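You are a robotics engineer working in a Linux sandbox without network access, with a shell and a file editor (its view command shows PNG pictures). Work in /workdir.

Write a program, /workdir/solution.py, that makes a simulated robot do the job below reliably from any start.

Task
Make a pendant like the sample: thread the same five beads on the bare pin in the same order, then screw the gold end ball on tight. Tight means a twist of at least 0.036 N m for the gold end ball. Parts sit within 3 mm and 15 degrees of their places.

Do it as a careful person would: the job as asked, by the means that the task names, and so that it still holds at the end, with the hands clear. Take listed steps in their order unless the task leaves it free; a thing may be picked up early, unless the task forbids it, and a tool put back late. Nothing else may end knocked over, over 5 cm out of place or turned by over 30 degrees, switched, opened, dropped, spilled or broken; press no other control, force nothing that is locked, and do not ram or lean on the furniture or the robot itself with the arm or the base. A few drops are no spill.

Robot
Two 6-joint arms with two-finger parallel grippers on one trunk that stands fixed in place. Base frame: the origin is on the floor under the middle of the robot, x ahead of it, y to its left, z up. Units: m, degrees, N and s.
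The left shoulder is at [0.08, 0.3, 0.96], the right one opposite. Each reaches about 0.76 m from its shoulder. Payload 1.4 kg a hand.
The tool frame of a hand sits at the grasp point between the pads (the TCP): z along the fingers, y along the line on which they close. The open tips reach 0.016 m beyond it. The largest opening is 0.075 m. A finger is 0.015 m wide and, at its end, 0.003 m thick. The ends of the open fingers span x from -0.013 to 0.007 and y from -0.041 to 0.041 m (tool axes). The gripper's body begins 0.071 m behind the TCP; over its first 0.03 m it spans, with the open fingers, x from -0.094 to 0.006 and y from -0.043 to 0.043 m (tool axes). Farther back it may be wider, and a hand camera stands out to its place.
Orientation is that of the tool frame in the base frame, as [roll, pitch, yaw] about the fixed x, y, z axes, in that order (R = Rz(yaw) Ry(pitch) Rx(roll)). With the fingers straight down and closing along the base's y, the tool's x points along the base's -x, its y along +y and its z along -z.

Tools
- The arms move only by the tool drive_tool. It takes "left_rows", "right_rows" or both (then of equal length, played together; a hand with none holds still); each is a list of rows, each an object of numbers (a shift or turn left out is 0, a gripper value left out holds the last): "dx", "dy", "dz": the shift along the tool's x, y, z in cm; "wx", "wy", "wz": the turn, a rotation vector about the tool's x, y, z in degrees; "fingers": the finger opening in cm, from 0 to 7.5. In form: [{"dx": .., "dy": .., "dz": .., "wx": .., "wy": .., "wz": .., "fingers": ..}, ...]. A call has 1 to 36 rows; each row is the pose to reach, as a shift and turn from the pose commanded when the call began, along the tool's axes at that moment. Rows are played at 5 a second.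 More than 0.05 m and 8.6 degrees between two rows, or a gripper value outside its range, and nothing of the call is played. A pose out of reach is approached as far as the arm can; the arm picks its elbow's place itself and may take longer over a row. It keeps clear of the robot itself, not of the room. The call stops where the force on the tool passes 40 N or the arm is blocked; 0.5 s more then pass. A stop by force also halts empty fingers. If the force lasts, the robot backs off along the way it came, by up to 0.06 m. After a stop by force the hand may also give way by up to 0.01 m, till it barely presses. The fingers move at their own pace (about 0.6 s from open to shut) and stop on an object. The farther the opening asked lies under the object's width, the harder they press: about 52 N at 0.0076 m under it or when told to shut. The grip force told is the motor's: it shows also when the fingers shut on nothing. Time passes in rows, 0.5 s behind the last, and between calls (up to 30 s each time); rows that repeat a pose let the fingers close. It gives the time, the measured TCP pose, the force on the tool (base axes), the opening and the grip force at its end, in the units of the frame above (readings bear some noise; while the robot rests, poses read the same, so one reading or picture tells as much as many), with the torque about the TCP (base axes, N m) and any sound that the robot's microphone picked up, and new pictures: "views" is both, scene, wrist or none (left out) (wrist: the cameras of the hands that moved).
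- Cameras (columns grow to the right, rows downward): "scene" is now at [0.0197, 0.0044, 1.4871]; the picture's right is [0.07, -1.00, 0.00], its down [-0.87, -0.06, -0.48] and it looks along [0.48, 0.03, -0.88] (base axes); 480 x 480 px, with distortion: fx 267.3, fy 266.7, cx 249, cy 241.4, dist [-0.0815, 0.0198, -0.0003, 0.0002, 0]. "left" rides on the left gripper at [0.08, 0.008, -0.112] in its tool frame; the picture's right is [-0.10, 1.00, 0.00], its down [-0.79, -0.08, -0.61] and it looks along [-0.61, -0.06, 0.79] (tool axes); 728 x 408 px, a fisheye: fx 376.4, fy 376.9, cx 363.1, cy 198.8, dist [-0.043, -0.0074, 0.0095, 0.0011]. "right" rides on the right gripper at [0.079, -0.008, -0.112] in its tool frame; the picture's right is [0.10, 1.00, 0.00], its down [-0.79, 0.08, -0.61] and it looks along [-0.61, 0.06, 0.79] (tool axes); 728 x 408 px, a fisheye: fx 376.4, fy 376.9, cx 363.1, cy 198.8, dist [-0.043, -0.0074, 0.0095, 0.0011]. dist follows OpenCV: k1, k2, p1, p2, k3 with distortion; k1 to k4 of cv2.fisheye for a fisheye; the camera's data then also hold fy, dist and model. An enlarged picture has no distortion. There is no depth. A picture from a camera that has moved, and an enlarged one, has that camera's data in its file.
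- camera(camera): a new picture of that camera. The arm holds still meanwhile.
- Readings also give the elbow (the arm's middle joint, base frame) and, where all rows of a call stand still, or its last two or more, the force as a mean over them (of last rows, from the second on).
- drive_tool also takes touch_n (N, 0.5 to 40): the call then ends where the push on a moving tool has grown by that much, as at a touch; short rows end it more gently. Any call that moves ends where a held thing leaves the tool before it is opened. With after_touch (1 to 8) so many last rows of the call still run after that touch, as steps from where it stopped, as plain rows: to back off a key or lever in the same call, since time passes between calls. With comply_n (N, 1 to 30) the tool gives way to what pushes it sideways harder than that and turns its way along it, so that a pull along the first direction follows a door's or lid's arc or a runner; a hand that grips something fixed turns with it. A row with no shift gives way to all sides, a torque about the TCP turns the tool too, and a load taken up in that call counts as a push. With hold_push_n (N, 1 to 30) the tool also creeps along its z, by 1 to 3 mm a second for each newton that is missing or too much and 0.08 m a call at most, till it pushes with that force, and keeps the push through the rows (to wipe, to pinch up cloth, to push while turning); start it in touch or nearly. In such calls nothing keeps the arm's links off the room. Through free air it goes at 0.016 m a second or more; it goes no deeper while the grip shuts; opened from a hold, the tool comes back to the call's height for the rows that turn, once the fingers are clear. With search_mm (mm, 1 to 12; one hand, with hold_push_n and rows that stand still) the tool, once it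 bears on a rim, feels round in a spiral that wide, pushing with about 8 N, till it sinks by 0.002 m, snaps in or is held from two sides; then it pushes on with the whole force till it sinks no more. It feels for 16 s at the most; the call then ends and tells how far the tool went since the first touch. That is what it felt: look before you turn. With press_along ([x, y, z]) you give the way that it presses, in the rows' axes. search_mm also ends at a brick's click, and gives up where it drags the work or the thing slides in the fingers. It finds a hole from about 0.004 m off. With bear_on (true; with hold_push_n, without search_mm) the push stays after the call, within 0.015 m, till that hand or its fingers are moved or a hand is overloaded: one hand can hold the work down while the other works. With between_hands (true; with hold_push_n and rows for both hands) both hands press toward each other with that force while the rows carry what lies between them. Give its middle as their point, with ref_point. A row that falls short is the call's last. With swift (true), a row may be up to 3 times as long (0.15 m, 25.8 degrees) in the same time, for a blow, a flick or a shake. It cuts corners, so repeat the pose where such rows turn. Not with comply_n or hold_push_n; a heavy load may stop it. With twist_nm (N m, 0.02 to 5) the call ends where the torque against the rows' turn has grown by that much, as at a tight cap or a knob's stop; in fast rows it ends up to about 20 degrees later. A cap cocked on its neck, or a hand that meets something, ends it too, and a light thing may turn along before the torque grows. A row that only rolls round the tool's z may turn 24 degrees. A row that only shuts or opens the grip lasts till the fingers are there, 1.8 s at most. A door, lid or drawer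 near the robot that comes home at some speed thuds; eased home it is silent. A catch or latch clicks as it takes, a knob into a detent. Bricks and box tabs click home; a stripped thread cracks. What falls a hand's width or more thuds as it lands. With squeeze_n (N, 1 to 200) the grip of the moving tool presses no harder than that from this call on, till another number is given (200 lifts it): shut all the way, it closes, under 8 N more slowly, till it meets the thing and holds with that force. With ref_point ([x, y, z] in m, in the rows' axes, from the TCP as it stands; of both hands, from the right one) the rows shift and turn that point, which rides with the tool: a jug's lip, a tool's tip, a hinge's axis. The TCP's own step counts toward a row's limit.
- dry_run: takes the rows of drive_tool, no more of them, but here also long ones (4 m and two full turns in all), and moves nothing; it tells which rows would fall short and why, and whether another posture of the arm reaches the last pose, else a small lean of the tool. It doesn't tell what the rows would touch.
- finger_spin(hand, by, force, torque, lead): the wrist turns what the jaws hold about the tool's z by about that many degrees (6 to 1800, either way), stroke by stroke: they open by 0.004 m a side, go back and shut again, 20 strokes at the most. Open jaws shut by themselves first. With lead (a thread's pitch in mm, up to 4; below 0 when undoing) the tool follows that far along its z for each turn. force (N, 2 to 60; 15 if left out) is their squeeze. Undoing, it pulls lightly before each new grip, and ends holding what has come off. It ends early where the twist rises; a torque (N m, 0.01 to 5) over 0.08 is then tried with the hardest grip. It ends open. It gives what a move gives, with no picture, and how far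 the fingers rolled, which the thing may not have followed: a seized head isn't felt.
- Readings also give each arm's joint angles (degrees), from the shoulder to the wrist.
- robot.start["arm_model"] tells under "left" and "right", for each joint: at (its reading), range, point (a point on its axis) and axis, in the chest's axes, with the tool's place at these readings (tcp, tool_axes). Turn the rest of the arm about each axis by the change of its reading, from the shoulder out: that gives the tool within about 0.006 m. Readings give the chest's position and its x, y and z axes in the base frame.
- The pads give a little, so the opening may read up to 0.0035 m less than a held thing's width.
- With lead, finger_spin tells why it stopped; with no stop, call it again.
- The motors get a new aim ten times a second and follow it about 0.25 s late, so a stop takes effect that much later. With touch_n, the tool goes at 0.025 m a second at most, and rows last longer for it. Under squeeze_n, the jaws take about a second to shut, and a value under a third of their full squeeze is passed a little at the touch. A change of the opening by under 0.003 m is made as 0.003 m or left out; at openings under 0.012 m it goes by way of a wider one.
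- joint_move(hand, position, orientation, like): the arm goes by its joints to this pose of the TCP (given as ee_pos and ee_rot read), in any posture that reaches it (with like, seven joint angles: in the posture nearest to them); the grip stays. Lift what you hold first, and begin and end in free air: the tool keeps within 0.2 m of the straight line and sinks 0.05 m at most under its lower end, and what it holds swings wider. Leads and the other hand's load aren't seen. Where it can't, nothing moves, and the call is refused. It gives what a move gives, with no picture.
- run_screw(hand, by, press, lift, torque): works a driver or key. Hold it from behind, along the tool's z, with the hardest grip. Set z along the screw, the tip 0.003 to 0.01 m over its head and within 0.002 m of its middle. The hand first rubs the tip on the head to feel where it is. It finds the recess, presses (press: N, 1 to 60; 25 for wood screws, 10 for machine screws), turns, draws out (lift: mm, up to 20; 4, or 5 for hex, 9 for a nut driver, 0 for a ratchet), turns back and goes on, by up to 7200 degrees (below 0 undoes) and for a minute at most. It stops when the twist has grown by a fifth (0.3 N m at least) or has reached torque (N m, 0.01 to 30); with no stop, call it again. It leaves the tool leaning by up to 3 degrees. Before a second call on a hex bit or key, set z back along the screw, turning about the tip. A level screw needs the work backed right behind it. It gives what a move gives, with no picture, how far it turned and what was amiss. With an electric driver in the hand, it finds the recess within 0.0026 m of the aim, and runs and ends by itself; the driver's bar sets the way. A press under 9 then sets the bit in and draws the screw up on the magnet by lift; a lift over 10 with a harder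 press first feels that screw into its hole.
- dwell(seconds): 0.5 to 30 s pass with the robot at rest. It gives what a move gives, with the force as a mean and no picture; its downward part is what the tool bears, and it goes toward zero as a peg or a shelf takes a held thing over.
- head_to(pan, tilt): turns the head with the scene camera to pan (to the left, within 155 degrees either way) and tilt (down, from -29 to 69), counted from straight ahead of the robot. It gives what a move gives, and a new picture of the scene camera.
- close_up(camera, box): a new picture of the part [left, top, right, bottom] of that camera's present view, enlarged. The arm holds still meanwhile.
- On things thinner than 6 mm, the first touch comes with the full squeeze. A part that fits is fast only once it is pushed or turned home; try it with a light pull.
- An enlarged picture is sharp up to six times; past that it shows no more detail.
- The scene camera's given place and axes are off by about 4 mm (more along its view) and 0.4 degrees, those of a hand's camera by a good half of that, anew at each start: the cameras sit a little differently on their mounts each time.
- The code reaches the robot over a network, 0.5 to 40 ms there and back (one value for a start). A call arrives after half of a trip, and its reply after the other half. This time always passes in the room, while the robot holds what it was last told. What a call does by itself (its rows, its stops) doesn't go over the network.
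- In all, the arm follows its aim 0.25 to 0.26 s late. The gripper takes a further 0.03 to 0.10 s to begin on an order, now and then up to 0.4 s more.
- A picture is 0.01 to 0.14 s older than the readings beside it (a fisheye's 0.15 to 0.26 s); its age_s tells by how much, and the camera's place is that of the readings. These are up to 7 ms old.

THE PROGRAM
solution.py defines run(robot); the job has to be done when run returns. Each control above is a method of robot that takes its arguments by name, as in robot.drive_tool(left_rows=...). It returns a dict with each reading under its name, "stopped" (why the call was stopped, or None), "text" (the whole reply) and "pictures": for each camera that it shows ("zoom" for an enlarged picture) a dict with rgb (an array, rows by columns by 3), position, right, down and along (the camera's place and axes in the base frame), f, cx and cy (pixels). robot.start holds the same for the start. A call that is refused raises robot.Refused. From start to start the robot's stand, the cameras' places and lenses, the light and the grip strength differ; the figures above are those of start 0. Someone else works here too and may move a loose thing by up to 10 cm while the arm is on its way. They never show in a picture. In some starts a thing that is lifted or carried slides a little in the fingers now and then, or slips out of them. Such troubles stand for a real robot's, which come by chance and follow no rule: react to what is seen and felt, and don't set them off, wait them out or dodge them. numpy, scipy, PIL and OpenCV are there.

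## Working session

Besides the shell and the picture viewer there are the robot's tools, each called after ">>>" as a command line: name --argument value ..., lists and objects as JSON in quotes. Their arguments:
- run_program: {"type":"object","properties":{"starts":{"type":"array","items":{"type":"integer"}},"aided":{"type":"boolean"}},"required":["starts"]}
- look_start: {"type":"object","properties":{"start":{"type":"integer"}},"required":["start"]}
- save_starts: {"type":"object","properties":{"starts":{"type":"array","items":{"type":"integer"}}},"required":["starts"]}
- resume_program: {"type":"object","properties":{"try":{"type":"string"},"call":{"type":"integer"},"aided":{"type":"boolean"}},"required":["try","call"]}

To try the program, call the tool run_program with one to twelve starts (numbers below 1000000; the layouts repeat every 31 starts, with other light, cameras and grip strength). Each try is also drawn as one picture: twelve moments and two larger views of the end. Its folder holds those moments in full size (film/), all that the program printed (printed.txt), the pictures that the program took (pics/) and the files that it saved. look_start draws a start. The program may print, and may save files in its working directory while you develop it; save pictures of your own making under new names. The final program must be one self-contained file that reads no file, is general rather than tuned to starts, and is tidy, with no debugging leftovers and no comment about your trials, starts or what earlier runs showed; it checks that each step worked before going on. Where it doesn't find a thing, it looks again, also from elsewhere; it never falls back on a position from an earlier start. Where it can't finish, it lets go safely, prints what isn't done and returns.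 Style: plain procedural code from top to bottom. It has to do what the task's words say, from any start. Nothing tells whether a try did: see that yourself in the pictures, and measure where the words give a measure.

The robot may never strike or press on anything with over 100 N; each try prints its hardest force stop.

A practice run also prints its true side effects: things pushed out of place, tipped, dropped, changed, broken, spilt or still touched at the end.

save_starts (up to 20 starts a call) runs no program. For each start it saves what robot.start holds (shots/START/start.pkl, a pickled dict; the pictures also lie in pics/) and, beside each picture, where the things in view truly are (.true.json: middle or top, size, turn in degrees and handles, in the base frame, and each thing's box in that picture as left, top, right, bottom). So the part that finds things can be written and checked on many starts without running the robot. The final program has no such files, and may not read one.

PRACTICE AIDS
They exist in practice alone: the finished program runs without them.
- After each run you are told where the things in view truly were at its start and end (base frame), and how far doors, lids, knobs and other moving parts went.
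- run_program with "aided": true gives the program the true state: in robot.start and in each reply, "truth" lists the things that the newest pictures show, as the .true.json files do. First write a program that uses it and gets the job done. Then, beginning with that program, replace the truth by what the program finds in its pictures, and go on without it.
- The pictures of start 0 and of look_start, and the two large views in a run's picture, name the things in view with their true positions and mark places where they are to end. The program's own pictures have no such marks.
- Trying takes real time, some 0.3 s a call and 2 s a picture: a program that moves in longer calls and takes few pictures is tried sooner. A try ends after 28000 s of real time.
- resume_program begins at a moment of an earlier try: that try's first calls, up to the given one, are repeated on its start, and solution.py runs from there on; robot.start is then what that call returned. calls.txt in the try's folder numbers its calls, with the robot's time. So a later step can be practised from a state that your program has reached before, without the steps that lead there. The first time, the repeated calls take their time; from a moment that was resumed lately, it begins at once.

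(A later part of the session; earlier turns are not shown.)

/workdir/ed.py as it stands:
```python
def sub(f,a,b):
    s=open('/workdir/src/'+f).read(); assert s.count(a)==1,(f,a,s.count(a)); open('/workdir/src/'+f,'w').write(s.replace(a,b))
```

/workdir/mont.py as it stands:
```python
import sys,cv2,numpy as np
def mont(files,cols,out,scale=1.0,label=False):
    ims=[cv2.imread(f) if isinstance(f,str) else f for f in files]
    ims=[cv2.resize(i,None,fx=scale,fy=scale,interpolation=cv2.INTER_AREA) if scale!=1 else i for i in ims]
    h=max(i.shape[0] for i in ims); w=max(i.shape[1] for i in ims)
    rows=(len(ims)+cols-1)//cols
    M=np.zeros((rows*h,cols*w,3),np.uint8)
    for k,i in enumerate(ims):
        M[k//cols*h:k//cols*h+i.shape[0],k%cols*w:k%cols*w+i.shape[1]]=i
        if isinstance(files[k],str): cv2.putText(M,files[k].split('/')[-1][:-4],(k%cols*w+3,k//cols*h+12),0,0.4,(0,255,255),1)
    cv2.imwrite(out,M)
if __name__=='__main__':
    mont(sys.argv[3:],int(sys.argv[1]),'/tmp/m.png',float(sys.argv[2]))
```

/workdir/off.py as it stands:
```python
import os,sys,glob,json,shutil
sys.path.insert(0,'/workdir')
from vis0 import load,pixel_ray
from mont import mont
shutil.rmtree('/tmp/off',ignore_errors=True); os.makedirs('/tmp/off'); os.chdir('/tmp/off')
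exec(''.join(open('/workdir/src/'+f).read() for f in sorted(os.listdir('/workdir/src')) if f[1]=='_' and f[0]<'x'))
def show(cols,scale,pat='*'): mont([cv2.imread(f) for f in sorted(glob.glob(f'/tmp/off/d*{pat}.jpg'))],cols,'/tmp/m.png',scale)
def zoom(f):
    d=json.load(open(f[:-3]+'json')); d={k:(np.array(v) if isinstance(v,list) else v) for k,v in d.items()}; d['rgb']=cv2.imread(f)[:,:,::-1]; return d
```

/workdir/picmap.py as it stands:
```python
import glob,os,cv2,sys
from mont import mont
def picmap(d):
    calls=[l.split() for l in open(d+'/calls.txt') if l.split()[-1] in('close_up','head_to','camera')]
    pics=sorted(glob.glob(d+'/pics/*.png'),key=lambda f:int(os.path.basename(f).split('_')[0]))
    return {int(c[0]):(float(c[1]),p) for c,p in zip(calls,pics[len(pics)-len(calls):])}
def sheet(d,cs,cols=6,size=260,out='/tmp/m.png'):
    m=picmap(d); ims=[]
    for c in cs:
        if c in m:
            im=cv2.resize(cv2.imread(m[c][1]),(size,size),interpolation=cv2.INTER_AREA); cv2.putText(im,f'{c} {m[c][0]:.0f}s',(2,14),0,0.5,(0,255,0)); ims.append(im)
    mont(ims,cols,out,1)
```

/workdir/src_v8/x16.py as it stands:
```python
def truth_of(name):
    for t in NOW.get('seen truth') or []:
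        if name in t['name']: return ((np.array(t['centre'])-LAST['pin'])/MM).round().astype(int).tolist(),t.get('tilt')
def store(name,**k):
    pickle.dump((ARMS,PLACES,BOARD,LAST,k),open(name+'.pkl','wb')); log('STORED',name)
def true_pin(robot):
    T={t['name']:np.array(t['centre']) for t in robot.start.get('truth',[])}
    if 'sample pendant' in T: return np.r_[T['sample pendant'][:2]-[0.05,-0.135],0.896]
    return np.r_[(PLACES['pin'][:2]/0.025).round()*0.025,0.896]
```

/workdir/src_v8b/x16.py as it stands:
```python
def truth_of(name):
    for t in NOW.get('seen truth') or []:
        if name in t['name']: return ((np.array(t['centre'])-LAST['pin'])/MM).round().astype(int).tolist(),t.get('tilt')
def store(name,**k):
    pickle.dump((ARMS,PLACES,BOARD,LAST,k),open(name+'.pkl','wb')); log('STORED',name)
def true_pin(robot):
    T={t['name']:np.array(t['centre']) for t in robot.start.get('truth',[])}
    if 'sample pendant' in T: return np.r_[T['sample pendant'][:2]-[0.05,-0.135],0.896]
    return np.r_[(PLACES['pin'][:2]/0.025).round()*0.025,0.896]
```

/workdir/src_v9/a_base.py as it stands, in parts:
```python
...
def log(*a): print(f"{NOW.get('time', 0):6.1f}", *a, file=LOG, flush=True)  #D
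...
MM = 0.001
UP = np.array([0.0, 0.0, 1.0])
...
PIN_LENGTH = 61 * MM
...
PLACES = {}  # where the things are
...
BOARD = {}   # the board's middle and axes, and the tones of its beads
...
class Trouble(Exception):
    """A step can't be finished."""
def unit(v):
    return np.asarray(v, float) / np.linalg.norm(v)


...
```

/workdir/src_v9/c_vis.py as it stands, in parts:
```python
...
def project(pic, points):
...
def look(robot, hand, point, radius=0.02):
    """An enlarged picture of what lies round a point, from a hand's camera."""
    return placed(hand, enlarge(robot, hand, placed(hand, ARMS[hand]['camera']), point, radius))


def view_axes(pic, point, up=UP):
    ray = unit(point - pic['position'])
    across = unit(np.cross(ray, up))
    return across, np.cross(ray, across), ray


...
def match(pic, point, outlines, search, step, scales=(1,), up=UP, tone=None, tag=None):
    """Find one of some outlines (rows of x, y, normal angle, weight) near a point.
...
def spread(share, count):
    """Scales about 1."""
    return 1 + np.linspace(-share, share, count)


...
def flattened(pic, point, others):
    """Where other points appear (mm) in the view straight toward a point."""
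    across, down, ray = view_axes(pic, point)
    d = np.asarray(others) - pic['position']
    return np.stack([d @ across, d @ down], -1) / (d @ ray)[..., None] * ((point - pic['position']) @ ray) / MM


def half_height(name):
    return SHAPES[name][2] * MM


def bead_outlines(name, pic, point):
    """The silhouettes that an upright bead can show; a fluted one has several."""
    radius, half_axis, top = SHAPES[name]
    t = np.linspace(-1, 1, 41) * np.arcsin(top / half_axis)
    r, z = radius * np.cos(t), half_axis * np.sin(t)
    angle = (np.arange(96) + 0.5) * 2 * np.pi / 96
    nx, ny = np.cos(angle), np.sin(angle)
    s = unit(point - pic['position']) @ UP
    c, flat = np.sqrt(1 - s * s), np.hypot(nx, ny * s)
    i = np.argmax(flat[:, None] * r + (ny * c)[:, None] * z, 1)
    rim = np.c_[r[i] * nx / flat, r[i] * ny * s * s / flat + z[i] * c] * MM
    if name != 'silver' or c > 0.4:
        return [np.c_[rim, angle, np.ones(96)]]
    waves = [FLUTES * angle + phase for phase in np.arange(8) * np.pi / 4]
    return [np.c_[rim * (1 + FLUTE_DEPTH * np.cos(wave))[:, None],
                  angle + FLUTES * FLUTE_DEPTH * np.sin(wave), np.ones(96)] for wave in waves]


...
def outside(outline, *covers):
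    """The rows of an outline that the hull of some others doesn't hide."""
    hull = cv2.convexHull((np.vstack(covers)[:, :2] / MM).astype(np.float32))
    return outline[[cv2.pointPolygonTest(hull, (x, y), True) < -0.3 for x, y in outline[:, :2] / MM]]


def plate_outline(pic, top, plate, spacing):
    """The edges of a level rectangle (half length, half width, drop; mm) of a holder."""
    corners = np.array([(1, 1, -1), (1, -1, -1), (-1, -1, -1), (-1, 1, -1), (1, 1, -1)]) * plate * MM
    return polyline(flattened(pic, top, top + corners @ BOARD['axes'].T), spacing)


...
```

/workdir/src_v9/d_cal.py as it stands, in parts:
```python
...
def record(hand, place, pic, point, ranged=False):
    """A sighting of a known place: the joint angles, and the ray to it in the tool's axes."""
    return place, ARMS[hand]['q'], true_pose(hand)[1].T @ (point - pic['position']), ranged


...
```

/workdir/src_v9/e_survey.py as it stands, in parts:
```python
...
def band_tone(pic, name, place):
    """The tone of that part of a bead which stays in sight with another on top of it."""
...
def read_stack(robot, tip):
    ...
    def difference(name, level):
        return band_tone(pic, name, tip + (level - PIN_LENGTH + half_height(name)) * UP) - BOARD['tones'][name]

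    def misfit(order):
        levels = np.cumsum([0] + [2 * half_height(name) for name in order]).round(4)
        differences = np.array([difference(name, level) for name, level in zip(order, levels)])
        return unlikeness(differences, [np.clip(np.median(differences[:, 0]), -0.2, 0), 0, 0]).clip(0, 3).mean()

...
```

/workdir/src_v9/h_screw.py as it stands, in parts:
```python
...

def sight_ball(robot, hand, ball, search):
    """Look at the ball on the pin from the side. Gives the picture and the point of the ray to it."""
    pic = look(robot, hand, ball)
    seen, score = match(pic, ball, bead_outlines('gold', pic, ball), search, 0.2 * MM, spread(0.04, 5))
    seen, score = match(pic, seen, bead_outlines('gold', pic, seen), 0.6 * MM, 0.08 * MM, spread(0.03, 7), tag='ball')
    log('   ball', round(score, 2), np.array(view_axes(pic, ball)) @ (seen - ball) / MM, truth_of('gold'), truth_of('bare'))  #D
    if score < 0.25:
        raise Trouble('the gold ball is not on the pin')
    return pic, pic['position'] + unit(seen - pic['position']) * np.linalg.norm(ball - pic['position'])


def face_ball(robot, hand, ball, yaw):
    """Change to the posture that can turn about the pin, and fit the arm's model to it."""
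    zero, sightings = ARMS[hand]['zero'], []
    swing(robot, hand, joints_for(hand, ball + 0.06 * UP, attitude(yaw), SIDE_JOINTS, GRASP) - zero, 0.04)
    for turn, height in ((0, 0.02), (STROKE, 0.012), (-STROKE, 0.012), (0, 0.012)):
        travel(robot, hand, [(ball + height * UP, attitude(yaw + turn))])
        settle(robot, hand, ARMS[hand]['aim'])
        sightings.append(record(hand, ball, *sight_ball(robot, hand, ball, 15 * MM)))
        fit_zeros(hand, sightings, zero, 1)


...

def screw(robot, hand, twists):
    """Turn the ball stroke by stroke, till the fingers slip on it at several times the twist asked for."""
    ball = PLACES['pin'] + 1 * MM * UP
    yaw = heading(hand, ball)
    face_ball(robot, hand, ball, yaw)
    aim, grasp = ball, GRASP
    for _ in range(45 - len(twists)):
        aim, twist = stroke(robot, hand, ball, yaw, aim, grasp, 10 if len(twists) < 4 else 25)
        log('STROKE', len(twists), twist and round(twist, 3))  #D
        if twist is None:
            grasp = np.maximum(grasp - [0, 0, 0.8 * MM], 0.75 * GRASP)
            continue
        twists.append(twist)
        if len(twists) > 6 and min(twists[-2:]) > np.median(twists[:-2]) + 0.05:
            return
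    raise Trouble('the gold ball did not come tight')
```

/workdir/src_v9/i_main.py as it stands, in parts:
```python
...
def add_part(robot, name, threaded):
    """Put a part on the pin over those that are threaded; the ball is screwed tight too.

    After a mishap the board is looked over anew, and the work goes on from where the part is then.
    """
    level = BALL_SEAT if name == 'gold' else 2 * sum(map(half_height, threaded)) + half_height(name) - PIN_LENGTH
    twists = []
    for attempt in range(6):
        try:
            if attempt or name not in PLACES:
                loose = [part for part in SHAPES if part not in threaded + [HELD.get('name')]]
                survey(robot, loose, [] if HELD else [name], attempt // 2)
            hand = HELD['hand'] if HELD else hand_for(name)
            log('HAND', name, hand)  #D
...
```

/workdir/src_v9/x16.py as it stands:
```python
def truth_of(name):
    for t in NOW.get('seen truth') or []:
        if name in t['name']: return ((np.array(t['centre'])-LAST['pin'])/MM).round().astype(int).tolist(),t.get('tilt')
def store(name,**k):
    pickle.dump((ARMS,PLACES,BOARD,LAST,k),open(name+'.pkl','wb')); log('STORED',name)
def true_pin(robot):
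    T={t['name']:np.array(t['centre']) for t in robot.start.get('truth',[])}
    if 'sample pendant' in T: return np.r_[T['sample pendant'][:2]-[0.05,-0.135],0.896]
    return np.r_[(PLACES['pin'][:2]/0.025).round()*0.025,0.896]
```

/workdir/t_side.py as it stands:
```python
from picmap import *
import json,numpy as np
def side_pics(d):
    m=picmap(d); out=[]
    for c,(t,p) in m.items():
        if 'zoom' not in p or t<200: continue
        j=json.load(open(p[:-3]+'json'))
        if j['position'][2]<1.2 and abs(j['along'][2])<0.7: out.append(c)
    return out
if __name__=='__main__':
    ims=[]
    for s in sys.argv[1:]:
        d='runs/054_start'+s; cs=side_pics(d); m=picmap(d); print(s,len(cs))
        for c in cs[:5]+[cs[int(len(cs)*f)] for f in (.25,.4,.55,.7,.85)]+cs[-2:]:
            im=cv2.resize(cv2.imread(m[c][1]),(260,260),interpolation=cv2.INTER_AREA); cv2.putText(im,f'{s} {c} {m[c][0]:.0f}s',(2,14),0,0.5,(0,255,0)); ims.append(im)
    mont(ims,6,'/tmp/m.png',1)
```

```bash
cd /workdir
cat > t_pend.py <<'E'
import sys
exec(open('/workdir/off.py').read())
os.chdir('/workdir')
from t_side import side_pics,picmap
keep=lambda *a:None
beads=['green','silver','white','pink','black']
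def pendant_outline(pic, point, parts):
    outlines = []
    for name, middle in parts:
        across, down, _ = view_axes(pic, middle)
        rows = bead_outlines(name, pic, middle)[0]
        rows[:, :2] = flattened(pic, point, middle + rows[:, :2] @ [across, down]) * MM
        outlines.append(rows)
    return np.vstack([outside(lower, upper) for lower, upper in zip(outlines, outlines[1:])] + outlines[-1:])
ims=[]
for d in sorted(glob.glob('runs/0[45]4_start*')):
    cs=side_pics(d); m=picmap(d)
    if not cs: continue
    row=[]
    for c in cs[:4]:
        pic=zoom(m[c][1]); H,W=pic['rgb'].shape[:2]
        ray=unit(pic['along']+pic['right']*(W/2-pic['cx'])/pic['f']+pic['down']*(H/2-pic['cy'])/pic['f'])
        s=int(d.split('start')[1])%31
        PIN={0:(425,0),1:(475,50),2:(425,50),3:(425,-150),4:(475,-100),5:(425,-50),6:(375,-50),7:(525,0),8:(475,0)}
        L={**{k:k%9 for k in range(18)},18:3,19:4,24:4,20:5,25:5,21:6,26:6,22:7,27:7,23:8,28:8,29:8,30:8}
        true=np.r_[PIN[L[s]],897]*MM
        ball=pic['position']+ray*np.linalg.norm(true-pic['position'])
        levels=np.cumsum([0]+[2*half_height(n) for n in beads])
        parts=[(n,ball+(l+half_height(n)-PIN_LENGTH-1*MM)*UP) for n,l in zip(beads,levels)][2:]+[('gold',ball)]
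        old,so=match(pic, ball, bead_outlines('gold', pic, ball), 15*MM, 0.2 * MM, spread(0.04, 5))
        new,sn=match(pic, ball, [pendant_outline(pic,ball,parts)], 28*MM, 0.3*MM, spread(0.08,9))
        new2,s2=match(pic, new, bead_outlines('gold', pic, new), 3*MM, 0.2 * MM, spread(0.04, 5))
        f=lambda p:flattened(pic,ball,p)
        row.append(f'{f(new2).round().astype(int)} {sn:.2f} {s2:.2f} r{np.linalg.norm(f(new2)-f(new)):.1f}'+(f' OLD {so:.2f}!' if np.linalg.norm(f(old)-f(new2))>3 else ''))
        im=cv2.resize(pic['rgb'][:,:,::-1].copy(),(130,130),interpolation=cv2.INTER_AREA)
        cv2.circle(im,tuple((project(pic,new2)*130/W).astype(int)),3,(0,255,0),-1); ims.append(im)
    print(d[5:8],d.split('start')[1].rjust(6),' | '.join(row))
mont(ims,12,'/tmp/m.png',1)
E
python3 t_pend.py
```

```text
044 124012 [10 -3] 0.46 0.42 r1.2 | [-1  0] 0.29 0.46 r1.1 | [1 2] 0.35 0.49 r0.6 | [-1 -1] 0.36 0.41 r0.9
044  12417 [-1 -2] 0.36 0.38 r1.2 | [-1 -3] 0.34 0.46 r1.8 | [0 0] 0.38 0.48 r0.3 | [-1  1] 0.29 0.37 r0.0 OLD 0.42!
044 217013 [2 0] 0.38 0.38 r0.3 OLD 0.41! | [  4 -11] 0.42 0.44 r0.3 OLD 0.44! | [ -1 -14] 0.49 0.55 r0.3 | [  0 -13] 0.45 0.47 r0.4
044  25161 [ 8 -3] 0.41 0.42 r1.1 | [ 0 -1] 0.37 0.48 r0.8 | [1 1] 0.34 0.47 r1.4 | [-1 -1] 0.39 0.41 r0.7
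044  37314 [-10   5] 0.26 0.35 r1.2 | [0 0] 0.34 0.42 r0.6 | [-1 -4] 0.32 0.41 r1.7 | [0 0] 0.33 0.38 r0.6
044 465010 [1 1] 0.33 0.48 r1.1 | [ 1 -1] 0.33 0.47 r1.5 | [0 2] 0.31 0.48 r1.2 | [ 0 -2] 0.34 0.52 r1.1
044  49625 [ 9 -2] 0.41 0.38 r0.4 OLD 0.40! | [-1 -1] 0.38 0.47 r0.8 | [1 3] 0.30 0.42 r1.0 OLD 0.48! | [0 0] 0.37 0.38 r1.2 OLD 0.41!
044 620011 [2 0] 0.35 0.38 r0.2 | [-1 -1] 0.38 0.48 r0.0 | [-1 -1] 0.36 0.51 r1.2 | [-1  0] 0.35 0.39 r0.8
044  62367 [-7  1] 0.38 0.41 r0.7 | [-1 -1] 0.36 0.44 r1.0 | [-2 -3] 0.38 0.50 r1.3 | [0 0] 0.35 0.37 r0.6
044 837022 [-2  3] 0.33 0.37 r0.4 | [0 1] 0.32 0.42 r0.8 | [ 0 -1] 0.37 0.48 r0.8 | [-1 -1] 0.35 0.36 r0.7 OLD 0.38!
044  92997 [-2  4] 0.33 0.39 r0.2 | [-1  2] 0.38 0.47 r0.3 | [-2 -2] 0.46 0.48 r1.4 | [0 0] 0.36 0.36 r0.3
054 140036 [-4  3] 0.26 0.38 r0.2 | [0 0] 0.30 0.42 r0.3 | [-2 -2] 0.40 0.44 r0.2 | [0 0] 0.29 0.36 r0.8
054 152344 [2 3] 0.30 0.37 r1.6 | [2 1] 0.31 0.45 r0.6 | [1 0] 0.29 0.40 r2.2 | [ 1 -2] 0.33 0.49 r1.3
054 266921 [ 6 -3] 0.41 0.43 r0.2 | [-2 -2] 0.42 0.46 r0.8 | [0 2] 0.37 0.48 r0.6 | [-2 -2] 0.38 0.42 r0.9
054 318481 [ 2 -1] 0.41 0.44 r0.3 | [-1  0] 0.36 0.44 r1.0 | [-1  1] 0.34 0.45 r0.2 | [ 0 -1] 0.37 0.40 r0.5
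054 403385 [1 2] 0.33 0.44 r0.2 | [0 1] 0.33 0.47 r0.6 | [-1 -2] 0.40 0.46 r1.5 | [ 0 -1] 0.35 0.39 r0.4
054 471530 [ 8 -2] 0.41 0.42 r0.4 | [0 0] 0.36 0.46 r0.4 | [0 1] 0.37 0.54 r0.2 | [ 1 -1] 0.36 0.38 r0.0
054 533566 [7 1] 0.34 0.43 r0.3 | [-1  1] 0.29 0.45 r0.8 | [2 2] 0.32 0.47 r0.8 | [-1 -2] 0.42 0.38 r0.9
054 608180 [1 0] 0.37 0.45 r0.6 | [0 1] 0.34 0.49 r0.5 | [0 0] 0.36 0.48 r0.3 | [-1 -1] 0.40 0.38 r0.4 OLD 0.41!
054 714256 [2 0] 0.35 0.38 r0.4 | [ 1 -8] 0.43 0.43 r0.4 OLD 0.44! | [ -1 -12] 0.54 0.55 r0.2 | [ -1 -12] 0.47 0.46 r0.6 OLD 0.42!
054 775026 [-4  0] 0.36 0.39 r0.4 | [-1 -1] 0.30 0.42 r0.4 | [-2 -2] 0.39 0.51 r1.9 | [-1  1] 0.32 0.36 r0.3
054 868060 [10 -6] 0.35 0.38 r1.0 OLD 0.44! | [  6 -18] 0.44 0.40 r0.2 OLD 0.41! | [  0 -17] 0.42 0.53 r0.6 OLD 0.44! | [ -1 -19] 0.39 0.36 r0.6 OLD 0.44!
054 951734 [ 7 -1] 0.29 0.41 r0.3 | [0 0] 0.38 0.44 r0.0 | [-1  1] 0.28 0.46 r0.7 | [0 0] 0.30 0.40 r1.0 OLD 0.39!
```

View /tmp/m.png

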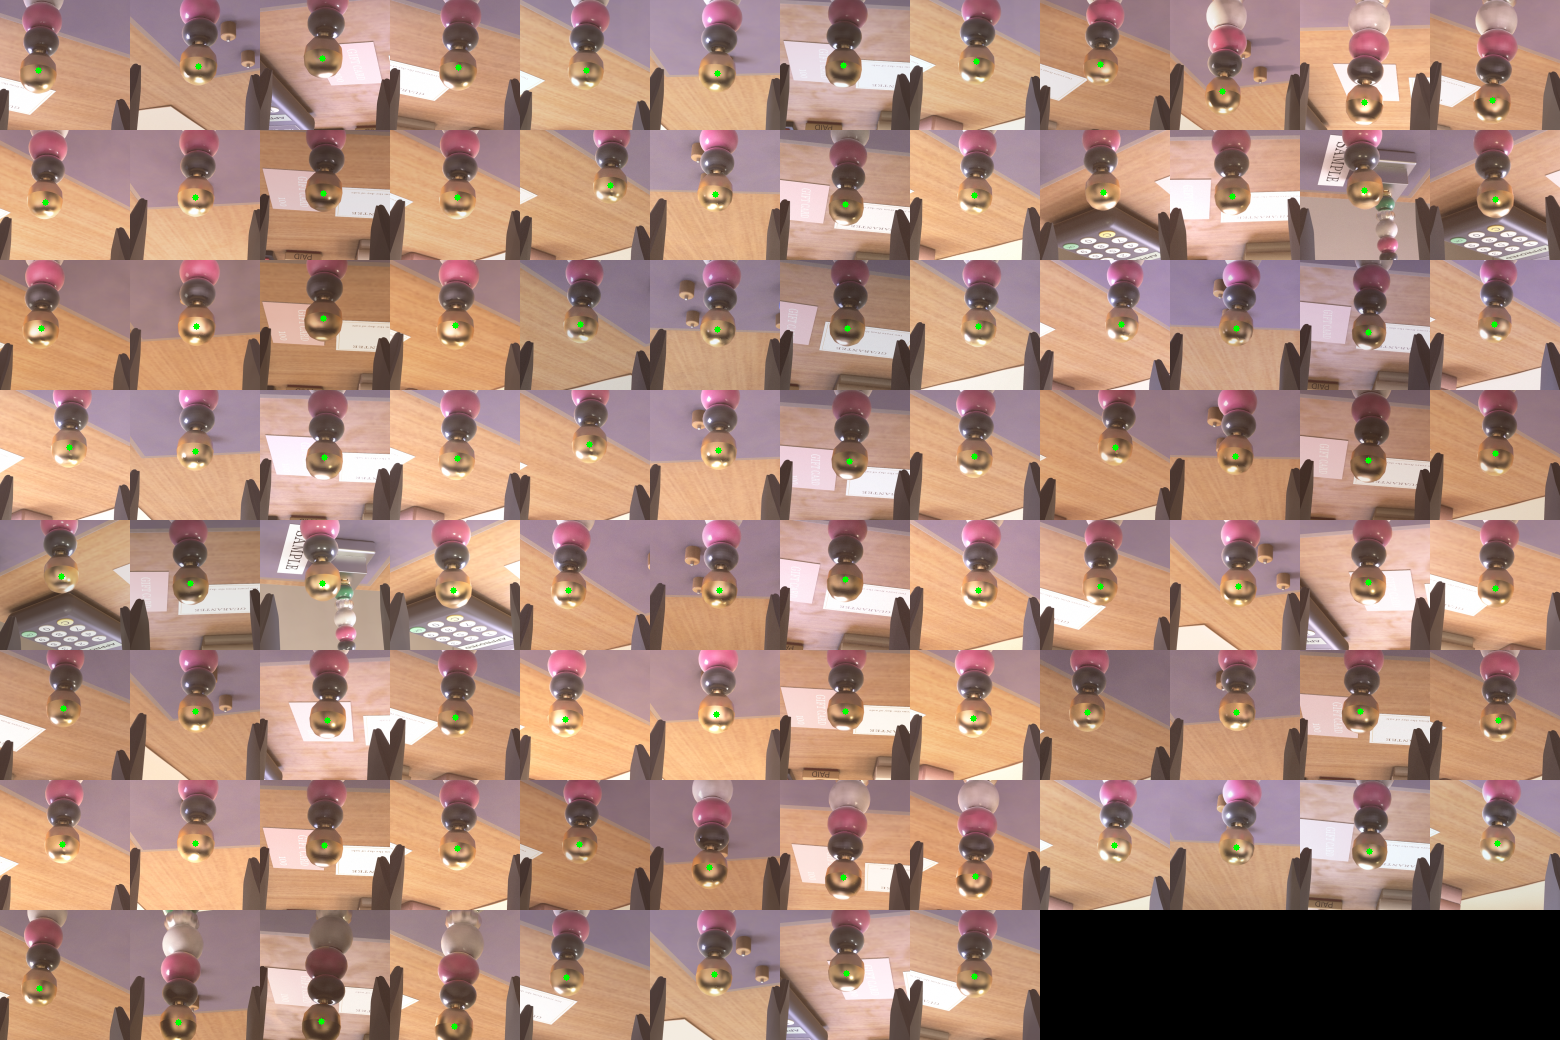

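```bash
cd /workdir; python3 - <<'E'
from ed import sub
sub('c_vis.py','''def bead_outlines(name, pic, point):''','''def levels_of(beads):
    """How high over the pin's tip the middles of some beads are once they are threaded."""
    halves = np.array([half_height(name) for name in beads])
    return 2 * np.cumsum(halves) - halves - PIN_LENGTH


def bead_outlines(name, pic, point):''')
sub('c_vis.py','''def plate_outline(pic, top, plate, spacing):''','''def pendant_outline(pic, point, parts):
    """The silhouette round a point of a stack of parts (name, middle), each of which hides some of the one below."""
    outlines = []
    for name, middle in parts:
        rows = bead_outlines(name, pic, middle)[0]
        rows[:, :2] = flattened(pic, point, middle + rows[:, :2] @ view_axes(pic, middle)[:2]) * MM
        outlines.append(rows)
    return np.vstack([outside(lower, upper) for lower, upper in zip(outlines, outlines[1:])] + outlines[-1:])


def plate_outline(pic, top, plate, spacing):''')
sub('e_survey.py','''        return band_tone(pic, name, tip + (level - PIN_LENGTH + half_height(name)) * UP) - BOARD['tones'][name]
''','''        return band_tone(pic, name, tip + level * UP) - BOARD['tones'][name]
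''')
sub('e_survey.py','''        levels = np.cumsum([0] + [2 * half_height(name) for name in order]).round(4)
        differences = np.array([difference(name, level) for name, level in zip(order, levels)])
''','''        differences = np.array([difference(name, level) for name, level in zip(order, levels_of(order).round(4))])
''')
sub('i_main.py','''2 * sum(map(half_height, threaded)) + half_height(name) - PIN_LENGTH''','''levels_of(threaded + [name])[-1]''')
sub('i_main.py','''screw(robot, hand, twists)''','''screw(robot, hand, threaded, twists)''')
sub('h_screw.py','''def sight_ball(robot, hand, ball, search):''','''def sight_pendant(robot, hand, beads, ball):
    """Roughly where the ball shows from the side. A bead has much the same outline, so the whole stack is sought."""
    parts = list(zip(beads, PLACES['pin'] + np.outer(levels_of(beads), UP))) + [('gold', ball)]
    middle = (parts[0][1] + ball) / 2
    pic = look(robot, hand, middle, 0.052)
    outline = pendant_outline(pic, middle, parts)
    seen, score = match(pic, middle, [outline], 20 * MM, 0.3 * MM, spread(0.08, 11), tag='pendant')
    log('   pendant', round(score, 2), np.array(view_axes(pic, middle)) @ (seen - middle) / MM)  #D
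    if score < 0.22:
        raise Trouble('the pendant is not where it was')
    return seen + ball - middle


def sight_ball(robot, hand, ball, search):''')
sub('h_screw.py','''def face_ball(robot, hand, ball, yaw):''','''def face_ball(robot, hand, beads, ball, yaw):''')
sub('h_screw.py','''        sightings.append(record(hand, ball, *sight_ball(robot, hand, ball, 15 * MM)))
''','''        seen = sight_pendant(robot, hand, beads, ball)
        sightings.append(record(hand, ball, *sight_ball(robot, hand, seen, 4 * MM)))
''')
sub('h_screw.py','''def screw(robot, hand, twists):''','''def screw(robot, hand, beads, twists):''')
sub('h_screw.py','''    face_ball(robot, hand, ball, yaw)
''','''    face_ball(robot, hand, beads, ball, yaw)
''')
sub('h_screw.py','''range(45 - len(twists))''','''range(30)''')
E
python3 - <<'E'
import sys; sys.argv=sys.argv[:1]
from t_side import *
ims=[]
for d in ('runs/044_start124012','runs/054_start951734'):
    cs=side_pics(d); m=picmap(d)
    cs=[c for c in cs[4:] if c+2 not in m]
    for c in cs[:18]:
        im=cv2.imread(m[c][1])[150:600,130:600]; im=cv2.resize(im,(175,168),interpolation=cv2.INTER_AREA); cv2.putText(im,f'{c} {m[c][0]:.0f}s',(2,14),0,0.5,(0,255,0)); ims.append(im)
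mont(ims,9,'/tmp/m.png',1)
E
```

```text
(no output)
```

View /tmp/m.png

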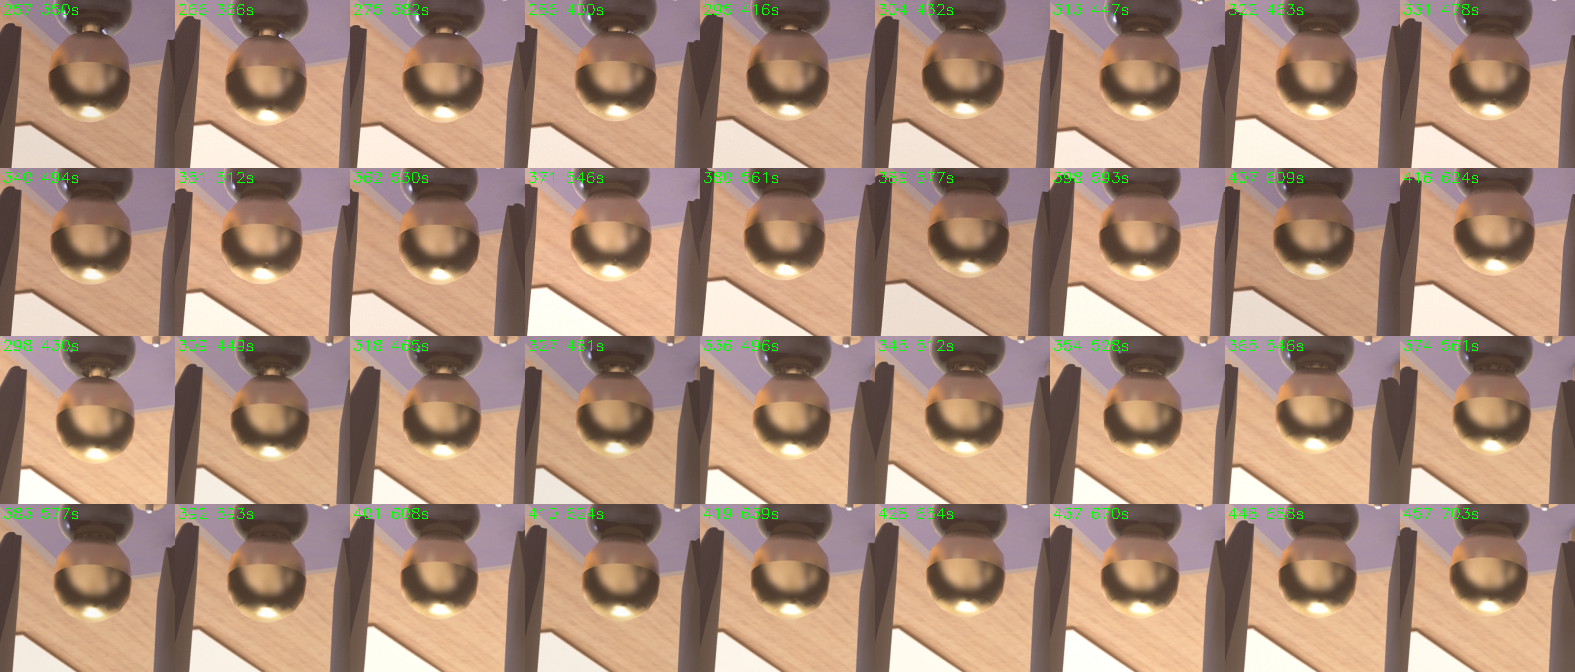

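```bash
cd /workdir; python3 - <<'E'
from ed import sub
sub('h_screw.py','''np.median(twists[:-2]) + 0.05''','''np.median(twists[:-2][:16]) + 0.05''')
E
./mk.sh x16.py; python3 final.py /tmp/f.py
```

```text
unused top: set()
long lines [] lines 1208
```

>>> run_program --starts '[868060,714256,951734,124012,217013]' --aided true

```text
start 868060: the program ran to its end; ended at 898 s after 558 calls; force stops 0; side effects: none; picture: runs/055_start868060/film.png
truly, at the start (base frame, m): green glass bead middle [0.505, 0.11, 0.824], turned -90.0 degrees; fluted silver bead middle [0.425, -0.11, 0.823], turned -90.0 degrees; white pearl bead middle [0.43, 0.155, 0.825], turned -90.0 degrees; pink glass bead middle [0.505, 0.155, 0.824], turned -90.0 degrees; black glass bead middle [0.43, 0.065, 0.823], turned -90.0 degrees; gold end ball middle [0.425, -0.155, 0.826], turned -90.0 degrees; blue glass bead middle [0.43, 0.11, 0.824], turned -90.0 degrees; sample pendant middle [0.525, -0.135, 0.861], turned -90.0 degrees; red glass bead middle [0.425, -0.065, 0.823], turned -90.0 degrees; packing drawer middle [0.553, 0.25, 0.699], slid to 0.0 (shut 0.0, open 0.28); terminal enter key middle [0.651, -0.174, 0.827], slid to -0.0 (shut 0.0, open 0.002); terminal zero key middle [0.651, -0.15, 0.827], slid to -0.0 (shut 0.0, open 0.002); terminal nine key middle [0.672, -0.174, 0.827], slid to -0.0 (shut 0.0, open 0.002); terminal clear key middle [0.651, -0.126, 0.827], slid to -0.0 (shut 0.0, open 0.002); bare pendant pin middle [0.475, 0.0, 0.857], turned -90.0 degrees; bead board middle [0.475, 0.0, 0.816], turned -90.0 degrees
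truly, at the end (base frame, m): green glass bead middle [0.475, 0.0, 0.841], turned -96.0 degrees; fluted silver bead middle [0.475, 0.0, 0.851], turned -92.0 degrees; white pearl bead middle [0.476, 0.0, 0.862], turned -95.0 degrees; pink glass bead middle [0.476, 0.001, 0.874], turned -117.0 degrees; black glass bead middle [0.476, 0.001, 0.884], turned -102.0 degrees; gold end ball middle [0.475, 0.0, 0.895], turned 141.0 degrees; sample pendant middle [0.525, -0.135, 0.861], turned -90.0 degrees; blue glass bead middle [0.43, 0.11, 0.824], turned -90.0 degrees; red glass bead middle [0.425, -0.065, 0.823], turned -90.0 degrees; packing drawer middle [0.553, 0.25, 0.699], slid to 0.0 (shut 0.0, open 0.28); terminal enter key middle [0.651, -0.174, 0.827], slid to -0.0 (shut 0.0, open 0.002); terminal zero key middle [0.651, -0.15, 0.827], slid to -0.0 (shut 0.0, open 0.002); terminal nine key middle [0.672, -0.174, 0.827], slid to -0.0 (shut 0.0, open 0.002); bare pendant pin middle [0.475, 0.0, 0.857], turned -91.0 degrees; terminal clear key middle [0.651, -0.126, 0.827], slid to -0.0 (shut 0.0, open 0.002)
truly, parts that move: packing drawer slides from 0 (shut) to 280 (open) mm: 0 at the start, 0 to 0 on the way, 0 at the end; terminal enter key slides from 0 (shut) to 2 (open) mm: -0 at the start, -0 to -0 on the way, -0 at the end; terminal zero key slides from 0 (shut) to 2 (open) mm: -0 at the start, -0 to -0 on the way, -0 at the end; terminal nine key slides from 0 (shut) to 2 (open) mm: -0 at the start, -0 to -0 on the way, -0 at the end; terminal clear key slides from 0 (shut) to 2 (open) mm: -0 at the start, -0 to -0 on the way, -0 at the end; terminal eight key slides from 0 (shut) to 2 (open) mm: -0 at the start, -0 to -0 on the way, -0 at the end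; terminal six key slides from 0 (shut) to 2 (open) mm: -0 at the start, -0 to -0 on the way, -0 at the end; terminal seven key slides from 0 (shut) to 2 (open) mm: -0 at the start, -0 to -0 on the way, -0 at the end
Done: green, silver, white, pink, black and the gold ball, screwed tight.

start 714256: the program ran to its end; ended at 848 s after 510 calls; force stops 0; side effects: none; picture: runs/055_start714256/film.png
truly, at the start (base frame, m): green glass bead middle [0.555, 0.11, 0.824], turned -90.0 degrees; fluted silver bead middle [0.475, -0.11, 0.823], turned -90.0 degrees; white pearl bead middle [0.48, 0.155, 0.825], turned -90.0 degrees; pink glass bead middle [0.555, 0.155, 0.824], turned -90.0 degrees; black glass bead middle [0.48, 0.065, 0.823], turned -90.0 degrees; gold end ball middle [0.475, -0.155, 0.826], turned -90.0 degrees; blue glass bead middle [0.48, 0.11, 0.824], turned -90.0 degrees; sample pendant middle [0.575, -0.135, 0.861], turned -90.0 degrees; red glass bead middle [0.475, -0.065, 0.823], turned -90.0 degrees; packing drawer middle [0.603, 0.25, 0.699], slid to 0.0 (shut 0.0, open 0.28); bare pendant pin middle [0.525, 0.0, 0.857], turned -90.0 degrees; bead board middle [0.525, 0.0, 0.816], turned -90.0 degrees; terminal enter key middle [0.701, -0.174, 0.827], slid to -0.0 (shut 0.0, open 0.002); terminal zero key middle [0.701, -0.15, 0.827], slid to -0.0 (shut 0.0, open 0.002); terminal nine key middle [0.722, -0.174, 0.827], slid to -0.0 (shut 0.0, open 0.002); terminal clear key middle [0.701, -0.126, 0.827], slid to -0.0 (shut 0.0, open 0.002)
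truly, at the end (base frame, m): green glass bead middle [0.526, 0.0, 0.841], turned -114.0 degrees; fluted silver bead middle [0.526, -0.001, 0.851], turned -102.0 degrees; white pearl bead middle [0.526, 0.001, 0.862], turned -120.0 degrees; pink glass bead middle [0.526, 0.0, 0.874], turned -111.0 degrees; black glass bead middle [0.526, 0.0, 0.884], turned -96.0 degrees; gold end ball middle [0.525, 0.0, 0.895], turned -160.0 degrees; blue glass bead middle [0.48, 0.11, 0.824], turned -90.0 degrees; sample pendant middle [0.575, -0.135, 0.861], turned -90.0 degrees; red glass bead middle [0.475, -0.065, 0.823], turned -90.0 degrees; packing drawer middle [0.603, 0.25, 0.699], slid to 0.0 (shut 0.0, open 0.28)
truly, parts that move: packing drawer slides from 0 (shut) to 280 (open) mm: 0 at the start, 0 to 0 on the way, 0 at the end; terminal enter key slides from 0 (shut) to 2 (open) mm: -0 at the start, -0 to -0 on the way, -0 at the end; terminal zero key slides from 0 (shut) to 2 (open) mm: -0 at the start, -0 to -0 on the way, -0 at the end; terminal nine key slides from 0 (shut) to 2 (open) mm: -0 at the start, -0 to -0 on the way, -0 at the end; terminal clear key slides from 0 (shut) to 2 (open) mm: -0 at the start, -0 to -0 on the way, -0 at the end; terminal eight key slides from 0 (shut) to 2 (open) mm: -0 at the start, -0 to -0 on the way, -0 at the end; terminal seven key slides from 0 (shut) to 2 (open) mm: -0 at the start, -0 to -0 on the way, -0 at the end; pink ring box lid turns from 0 (shut) to 100 (open) degrees: -0 at the start, -0 to -0 on the way, -0 at the end
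Done: green, silver, white, pink, black and the gold ball, screwed tight.

start 951734: the program ran to its end; ended at 842 s after 542 calls; force stops 0; side effects: none; picture: runs/055_start951734/film.png
truly, at the start (base frame, m): green glass bead middle [0.455, -0.04, 0.824], turned -90.0 degrees; fluted silver bead middle [0.375, -0.26, 0.823], turned -90.0 degrees; white pearl bead middle [0.38, 0.005, 0.825], turned -90.0 degrees; pink glass bead middle [0.455, 0.005, 0.824], turned -90.0 degrees; black glass bead middle [0.38, -0.085, 0.823], turned -90.0 degrees; gold end ball middle [0.375, -0.305, 0.826], turned -90.0 degrees; sample pendant middle [0.475, -0.285, 0.861], turned -90.0 degrees; red glass bead middle [0.375, -0.215, 0.823], turned -90.0 degrees; bare pendant pin middle [0.425, -0.15, 0.857], turned -90.0 degrees; bead board middle [0.425, -0.15, 0.816], turned -90.0 degrees; terminal zero key middle [0.601, -0.3, 0.827], slid to -0.0 (shut 0.0, open 0.002); terminal enter key middle [0.601, -0.324, 0.827], slid to -0.0 (shut 0.0, open 0.002); terminal clear key middle [0.601, -0.276, 0.827], slid to -0.0 (shut 0.0, open 0.002); terminal eight key middle [0.622, -0.3, 0.827], slid to -0.0 (shut 0.0, open 0.002); terminal nine key middle [0.622, -0.324, 0.827], slid to -0.0 (shut 0.0, open 0.002); terminal seven key middle [0.622, -0.276, 0.827], slid to -0.0 (shut 0.0, open 0.002)
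truly, at the end (base frame, m): green glass bead middle [0.426, -0.15, 0.841], turned -96.0 degrees; fluted silver bead middle [0.426, -0.15, 0.851], turned -97.0 degrees; white pearl bead middle [0.426, -0.15, 0.862], turned -134.0 degrees; pink glass bead middle [0.426, -0.15, 0.874], turned -135.0 degrees; black glass bead middle [0.426, -0.15, 0.884], turned -145.0 degrees; gold end ball middle [0.425, -0.15, 0.895], turned 6.0 degrees; sample pendant middle [0.475, -0.285, 0.861], turned -90.0 degrees; red glass bead middle [0.375, -0.215, 0.823], turned -90.0 degrees; bare pendant pin middle [0.425, -0.15, 0.857], turned -92.0 degrees; bead board middle [0.425, -0.15, 0.816], turned -90.0 degrees; terminal enter key middle [0.601, -0.324, 0.827], slid to -0.0 (shut 0.0, open 0.002); terminal zero key middle [0.601, -0.3, 0.827], slid to -0.0 (shut 0.0, open 0.002); terminal clear key middle [0.601, -0.276, 0.827], slid to -0.0 (shut 0.0, open 0.002); terminal nine key middle [0.622, -0.324, 0.827], slid to -0.0 (shut 0.0, open 0.002); terminal eight key middle [0.622, -0.3, 0.827], slid to -0.0 (shut 0.0, open 0.002); terminal seven key middle [0.622, -0.276, 0.827], slid to -0.0 (shut 0.0, open 0.002)
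truly, parts that move: terminal zero key slides from 0 (shut) to 2 (open) mm: -0 at the start, -0 to -0 on the way, -0 at the end; terminal enter key slides from 0 (shut) to 2 (open) mm: -0 at the start, -0 to -0 on the way, -0 at the end; terminal clear key slides from 0 (shut) to 2 (open) mm: -0 at the start, -0 to -0 on the way, -0 at the end; terminal eight key slides from 0 (shut) to 2 (open) mm: -0 at the start, -0 to -0 on the way, -0 at the end; terminal nine key slides from 0 (shut) to 2 (open) mm: -0 at the start, -0 to -0 on the way, -0 at the end; terminal seven key slides from 0 (shut) to 2 (open) mm: -0 at the start, -0 to -0 on the way, -0 at the end; packing drawer slides from 0 (shut) to 280 (open) mm: 0 at the start, 0 to 0 on the way, 0 at the end; pink ring box lid turns from 0 (shut) to 100 (open) degrees: -0 at the start, -0 to -0 on the way, -0 at the end
Done: green, silver, white, pink, black and the gold ball, screwed tight.

start 124012: the program ran to its end; ended at 738 s after 472 calls; force stops 0; side effects: none; picture: runs/055_start124012/film.png
truly, at the start (base frame, m): green glass bead middle [0.455, -0.04, 0.824], turned -90.0 degrees; fluted silver bead middle [0.375, -0.26, 0.823], turned -90.0 degrees; white pearl bead middle [0.38, 0.005, 0.825], turned -90.0 degrees; pink glass bead middle [0.455, 0.005, 0.824], turned -90.0 degrees; black glass bead middle [0.38, -0.085, 0.823], turned -90.0 degrees; gold end ball middle [0.375, -0.305, 0.826], turned -90.0 degrees; sample pendant middle [0.475, -0.285, 0.861], turned -90.0 degrees; red glass bead middle [0.375, -0.215, 0.823], turned -90.0 degrees; bare pendant pin middle [0.425, -0.15, 0.857], turned -90.0 degrees; bead board middle [0.425, -0.15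, 0.816], turned -90.0 degrees; terminal zero key middle [0.601, -0.3, 0.827], slid to -0.0 (shut 0.0, open 0.002); terminal clear key middle [0.601, -0.276, 0.827], slid to -0.0 (shut 0.0, open 0.002); terminal enter key middle [0.601, -0.324, 0.827], slid to -0.0 (shut 0.0, open 0.002); terminal eight key middle [0.622, -0.3, 0.827], slid to -0.0 (shut 0.0, open 0.002); terminal seven key middle [0.622, -0.276, 0.827], slid to -0.0 (shut 0.0, open 0.002); terminal nine key middle [0.622, -0.324, 0.827], slid to -0.0 (shut 0.0, open 0.002)
truly, at the end (base frame, m): green glass bead middle [0.426, -0.15, 0.841], turned -104.0 degrees; fluted silver bead middle [0.426, -0.15, 0.851], turned -102.0 degrees; white pearl bead middle [0.426, -0.15, 0.862], turned -134.0 degrees; pink glass bead middle [0.426, -0.15, 0.874], turned -132.0 degrees; black glass bead middle [0.426, -0.15, 0.884], turned 169.0 degrees; gold end ball middle [0.426, -0.15, 0.895], turned -159.0 degrees; sample pendant middle [0.476, -0.285, 0.861], turned -90.0 degrees; red glass bead middle [0.376, -0.215, 0.823], turned -90.0 degrees; bare pendant pin middle [0.426, -0.15, 0.857], turned -92.0 degrees; bead board middle [0.426, -0.15, 0.816], turned -90.0 degrees; terminal enter key middle [0.601, -0.324, 0.827], slid to -0.0 (shut 0.0, open 0.002); terminal zero key middle [0.601, -0.3, 0.827], slid to -0.0 (shut 0.0, open 0.002); terminal clear key middle [0.601, -0.276, 0.827], slid to -0.0 (shut 0.0, open 0.002); terminal nine key middle [0.622, -0.324, 0.827], slid to -0.0 (shut 0.0, open 0.002); terminal eight key middle [0.622, -0.3, 0.827], slid to -0.0 (shut 0.0, open 0.002); terminal seven key middle [0.622, -0.276, 0.827], slid to -0.0 (shut 0.0, open 0.002)
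truly, parts that move: terminal zero key slides from 0 (shut) to 2 (open) mm: -0 at the start, -0 to -0 on the way, -0 at the end; terminal clear key slides from 0 (shut) to 2 (open) mm: -0 at the start, -0 to -0 on the way, -0 at the end; terminal enter key slides from 0 (shut) to 2 (open) mm: -0 at the start, -0 to -0 on the way, -0 at the end; terminal eight key slides from 0 (shut) to 2 (open) mm: -0 at the start, -0 to -0 on the way, -0 at the end; terminal seven key slides from 0 (shut) to 2 (open) mm: -0 at the start, -0 to -0 on the way, -0 at the end; terminal nine key slides from 0 (shut) to 2 (open) mm: -0 at the start, -0 to -0 on the way, -0 at the end; packing drawer slides from 0 (shut) to 280 (open) mm: 0 at the start, 0 to 0 on the way, 0 at the end; pink ring box lid turns from 0 (shut) to 100 (open) degrees: -0 at the start, -0 to -0 on the way, -0 at the end
Done: green, silver, white, pink, black and the gold ball, screwed tight.

start 217013: the program ran to its end; ended at 733 s after 476 calls; force stops 0; side effects: none; picture: runs/055_start217013/film.png
truly, at the start (base frame, m): green glass bead middle [0.505, 0.01, 0.824], turned -90.0 degrees; fluted silver bead middle [0.425, -0.21, 0.823], turned -90.0 degrees; white pearl bead middle [0.43, 0.055, 0.825], turned -90.0 degrees; pink glass bead middle [0.505, 0.055, 0.824], turned -90.0 degrees; black glass bead middle [0.43, -0.035, 0.823], turned -90.0 degrees; gold end ball middle [0.425, -0.255, 0.826], turned -90.0 degrees; sample pendant middle [0.525, -0.235, 0.861], turned -90.0 degrees; red glass bead middle [0.425, -0.165, 0.823], turned -90.0 degrees; bare pendant pin middle [0.475, -0.1, 0.857], turned -90.0 degrees; bead board middle [0.475, -0.1, 0.816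], turned -90.0 degrees; terminal enter key middle [0.651, -0.274, 0.827], slid to -0.0 (shut 0.0, open 0.002); terminal zero key middle [0.651, -0.25, 0.827], slid to -0.0 (shut 0.0, open 0.002); terminal clear key middle [0.651, -0.226, 0.827], slid to -0.0 (shut 0.0, open 0.002); terminal nine key middle [0.672, -0.274, 0.827], slid to -0.0 (shut 0.0, open 0.002); terminal eight key middle [0.672, -0.25, 0.827], slid to -0.0 (shut 0.0, open 0.002); packing drawer middle [0.553, 0.15, 0.699], slid to 0.0 (shut 0.0, open 0.28)
truly, at the end (base frame, m): green glass bead middle [0.475, -0.099, 0.841], turned -97.0 degrees; fluted silver bead middle [0.475, -0.099, 0.851], turned -73.0 degrees; white pearl bead middle [0.475, -0.099, 0.862], turned -107.0 degrees; pink glass bead middle [0.475, -0.1, 0.874], turned -108.0 degrees; black glass bead middle [0.476, -0.099, 0.884], turned -106.0 degrees; gold end ball middle [0.475, -0.1, 0.895], turned -174.0 degrees; sample pendant middle [0.525, -0.235, 0.861], turned -90.0 degrees; red glass bead middle [0.425, -0.165, 0.823], turned -90.0 degrees; bare pendant pin middle [0.475, -0.1, 0.857], turned -92.0 degrees; bead board middle [0.475, -0.1, 0.816], turned -90.0 degrees; terminal enter key middle [0.651, -0.274, 0.827], slid to -0.0 (shut 0.0, open 0.002); terminal zero key middle [0.651, -0.25, 0.827], slid to -0.0 (shut 0.0, open 0.002); terminal nine key middle [0.672, -0.274, 0.827], slid to -0.0 (shut 0.0, open 0.002); terminal clear key middle [0.651, -0.226, 0.827], slid to -0.0 (shut 0.0, open 0.002); terminal eight key middle [0.672, -0.25, 0.827], slid to -0.0 (shut 0.0, open 0.002); terminal six key middle [0.693, -0.274, 0.827], slid to -0.0 (shut 0.0, open 0.002)
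truly, parts that move: terminal enter key slides from 0 (shut) to 2 (open) mm: -0 at the start, -0 to -0 on the way, -0 at the end; terminal zero key slides from 0 (shut) to 2 (open) mm: -0 at the start, -0 to -0 on the way, -0 at the end; terminal clear key slides from 0 (shut) to 2 (open) mm: -0 at the start, -0 to -0 on the way, -0 at the end; terminal nine key slides from 0 (shut) to 2 (open) mm: -0 at the start, -0 to -0 on the way, -0 at the end; terminal eight key slides from 0 (shut) to 2 (open) mm: -0 at the start, -0 to -0 on the way, -0 at the end; packing drawer slides from 0 (shut) to 280 (open) mm: 0 at the start, 0 to 0 on the way, 0 at the end; terminal seven key slides from 0 (shut) to 2 (open) mm: -0 at the start, -0 to -0 on the way, -0 at the end; pink ring box lid turns from 0 (shut) to 100 (open) degrees: -0 at the start, -0 to -0 on the way, -0 at the end
Done: green, silver, white, pink, black and the gold ball, screwed tight.
```

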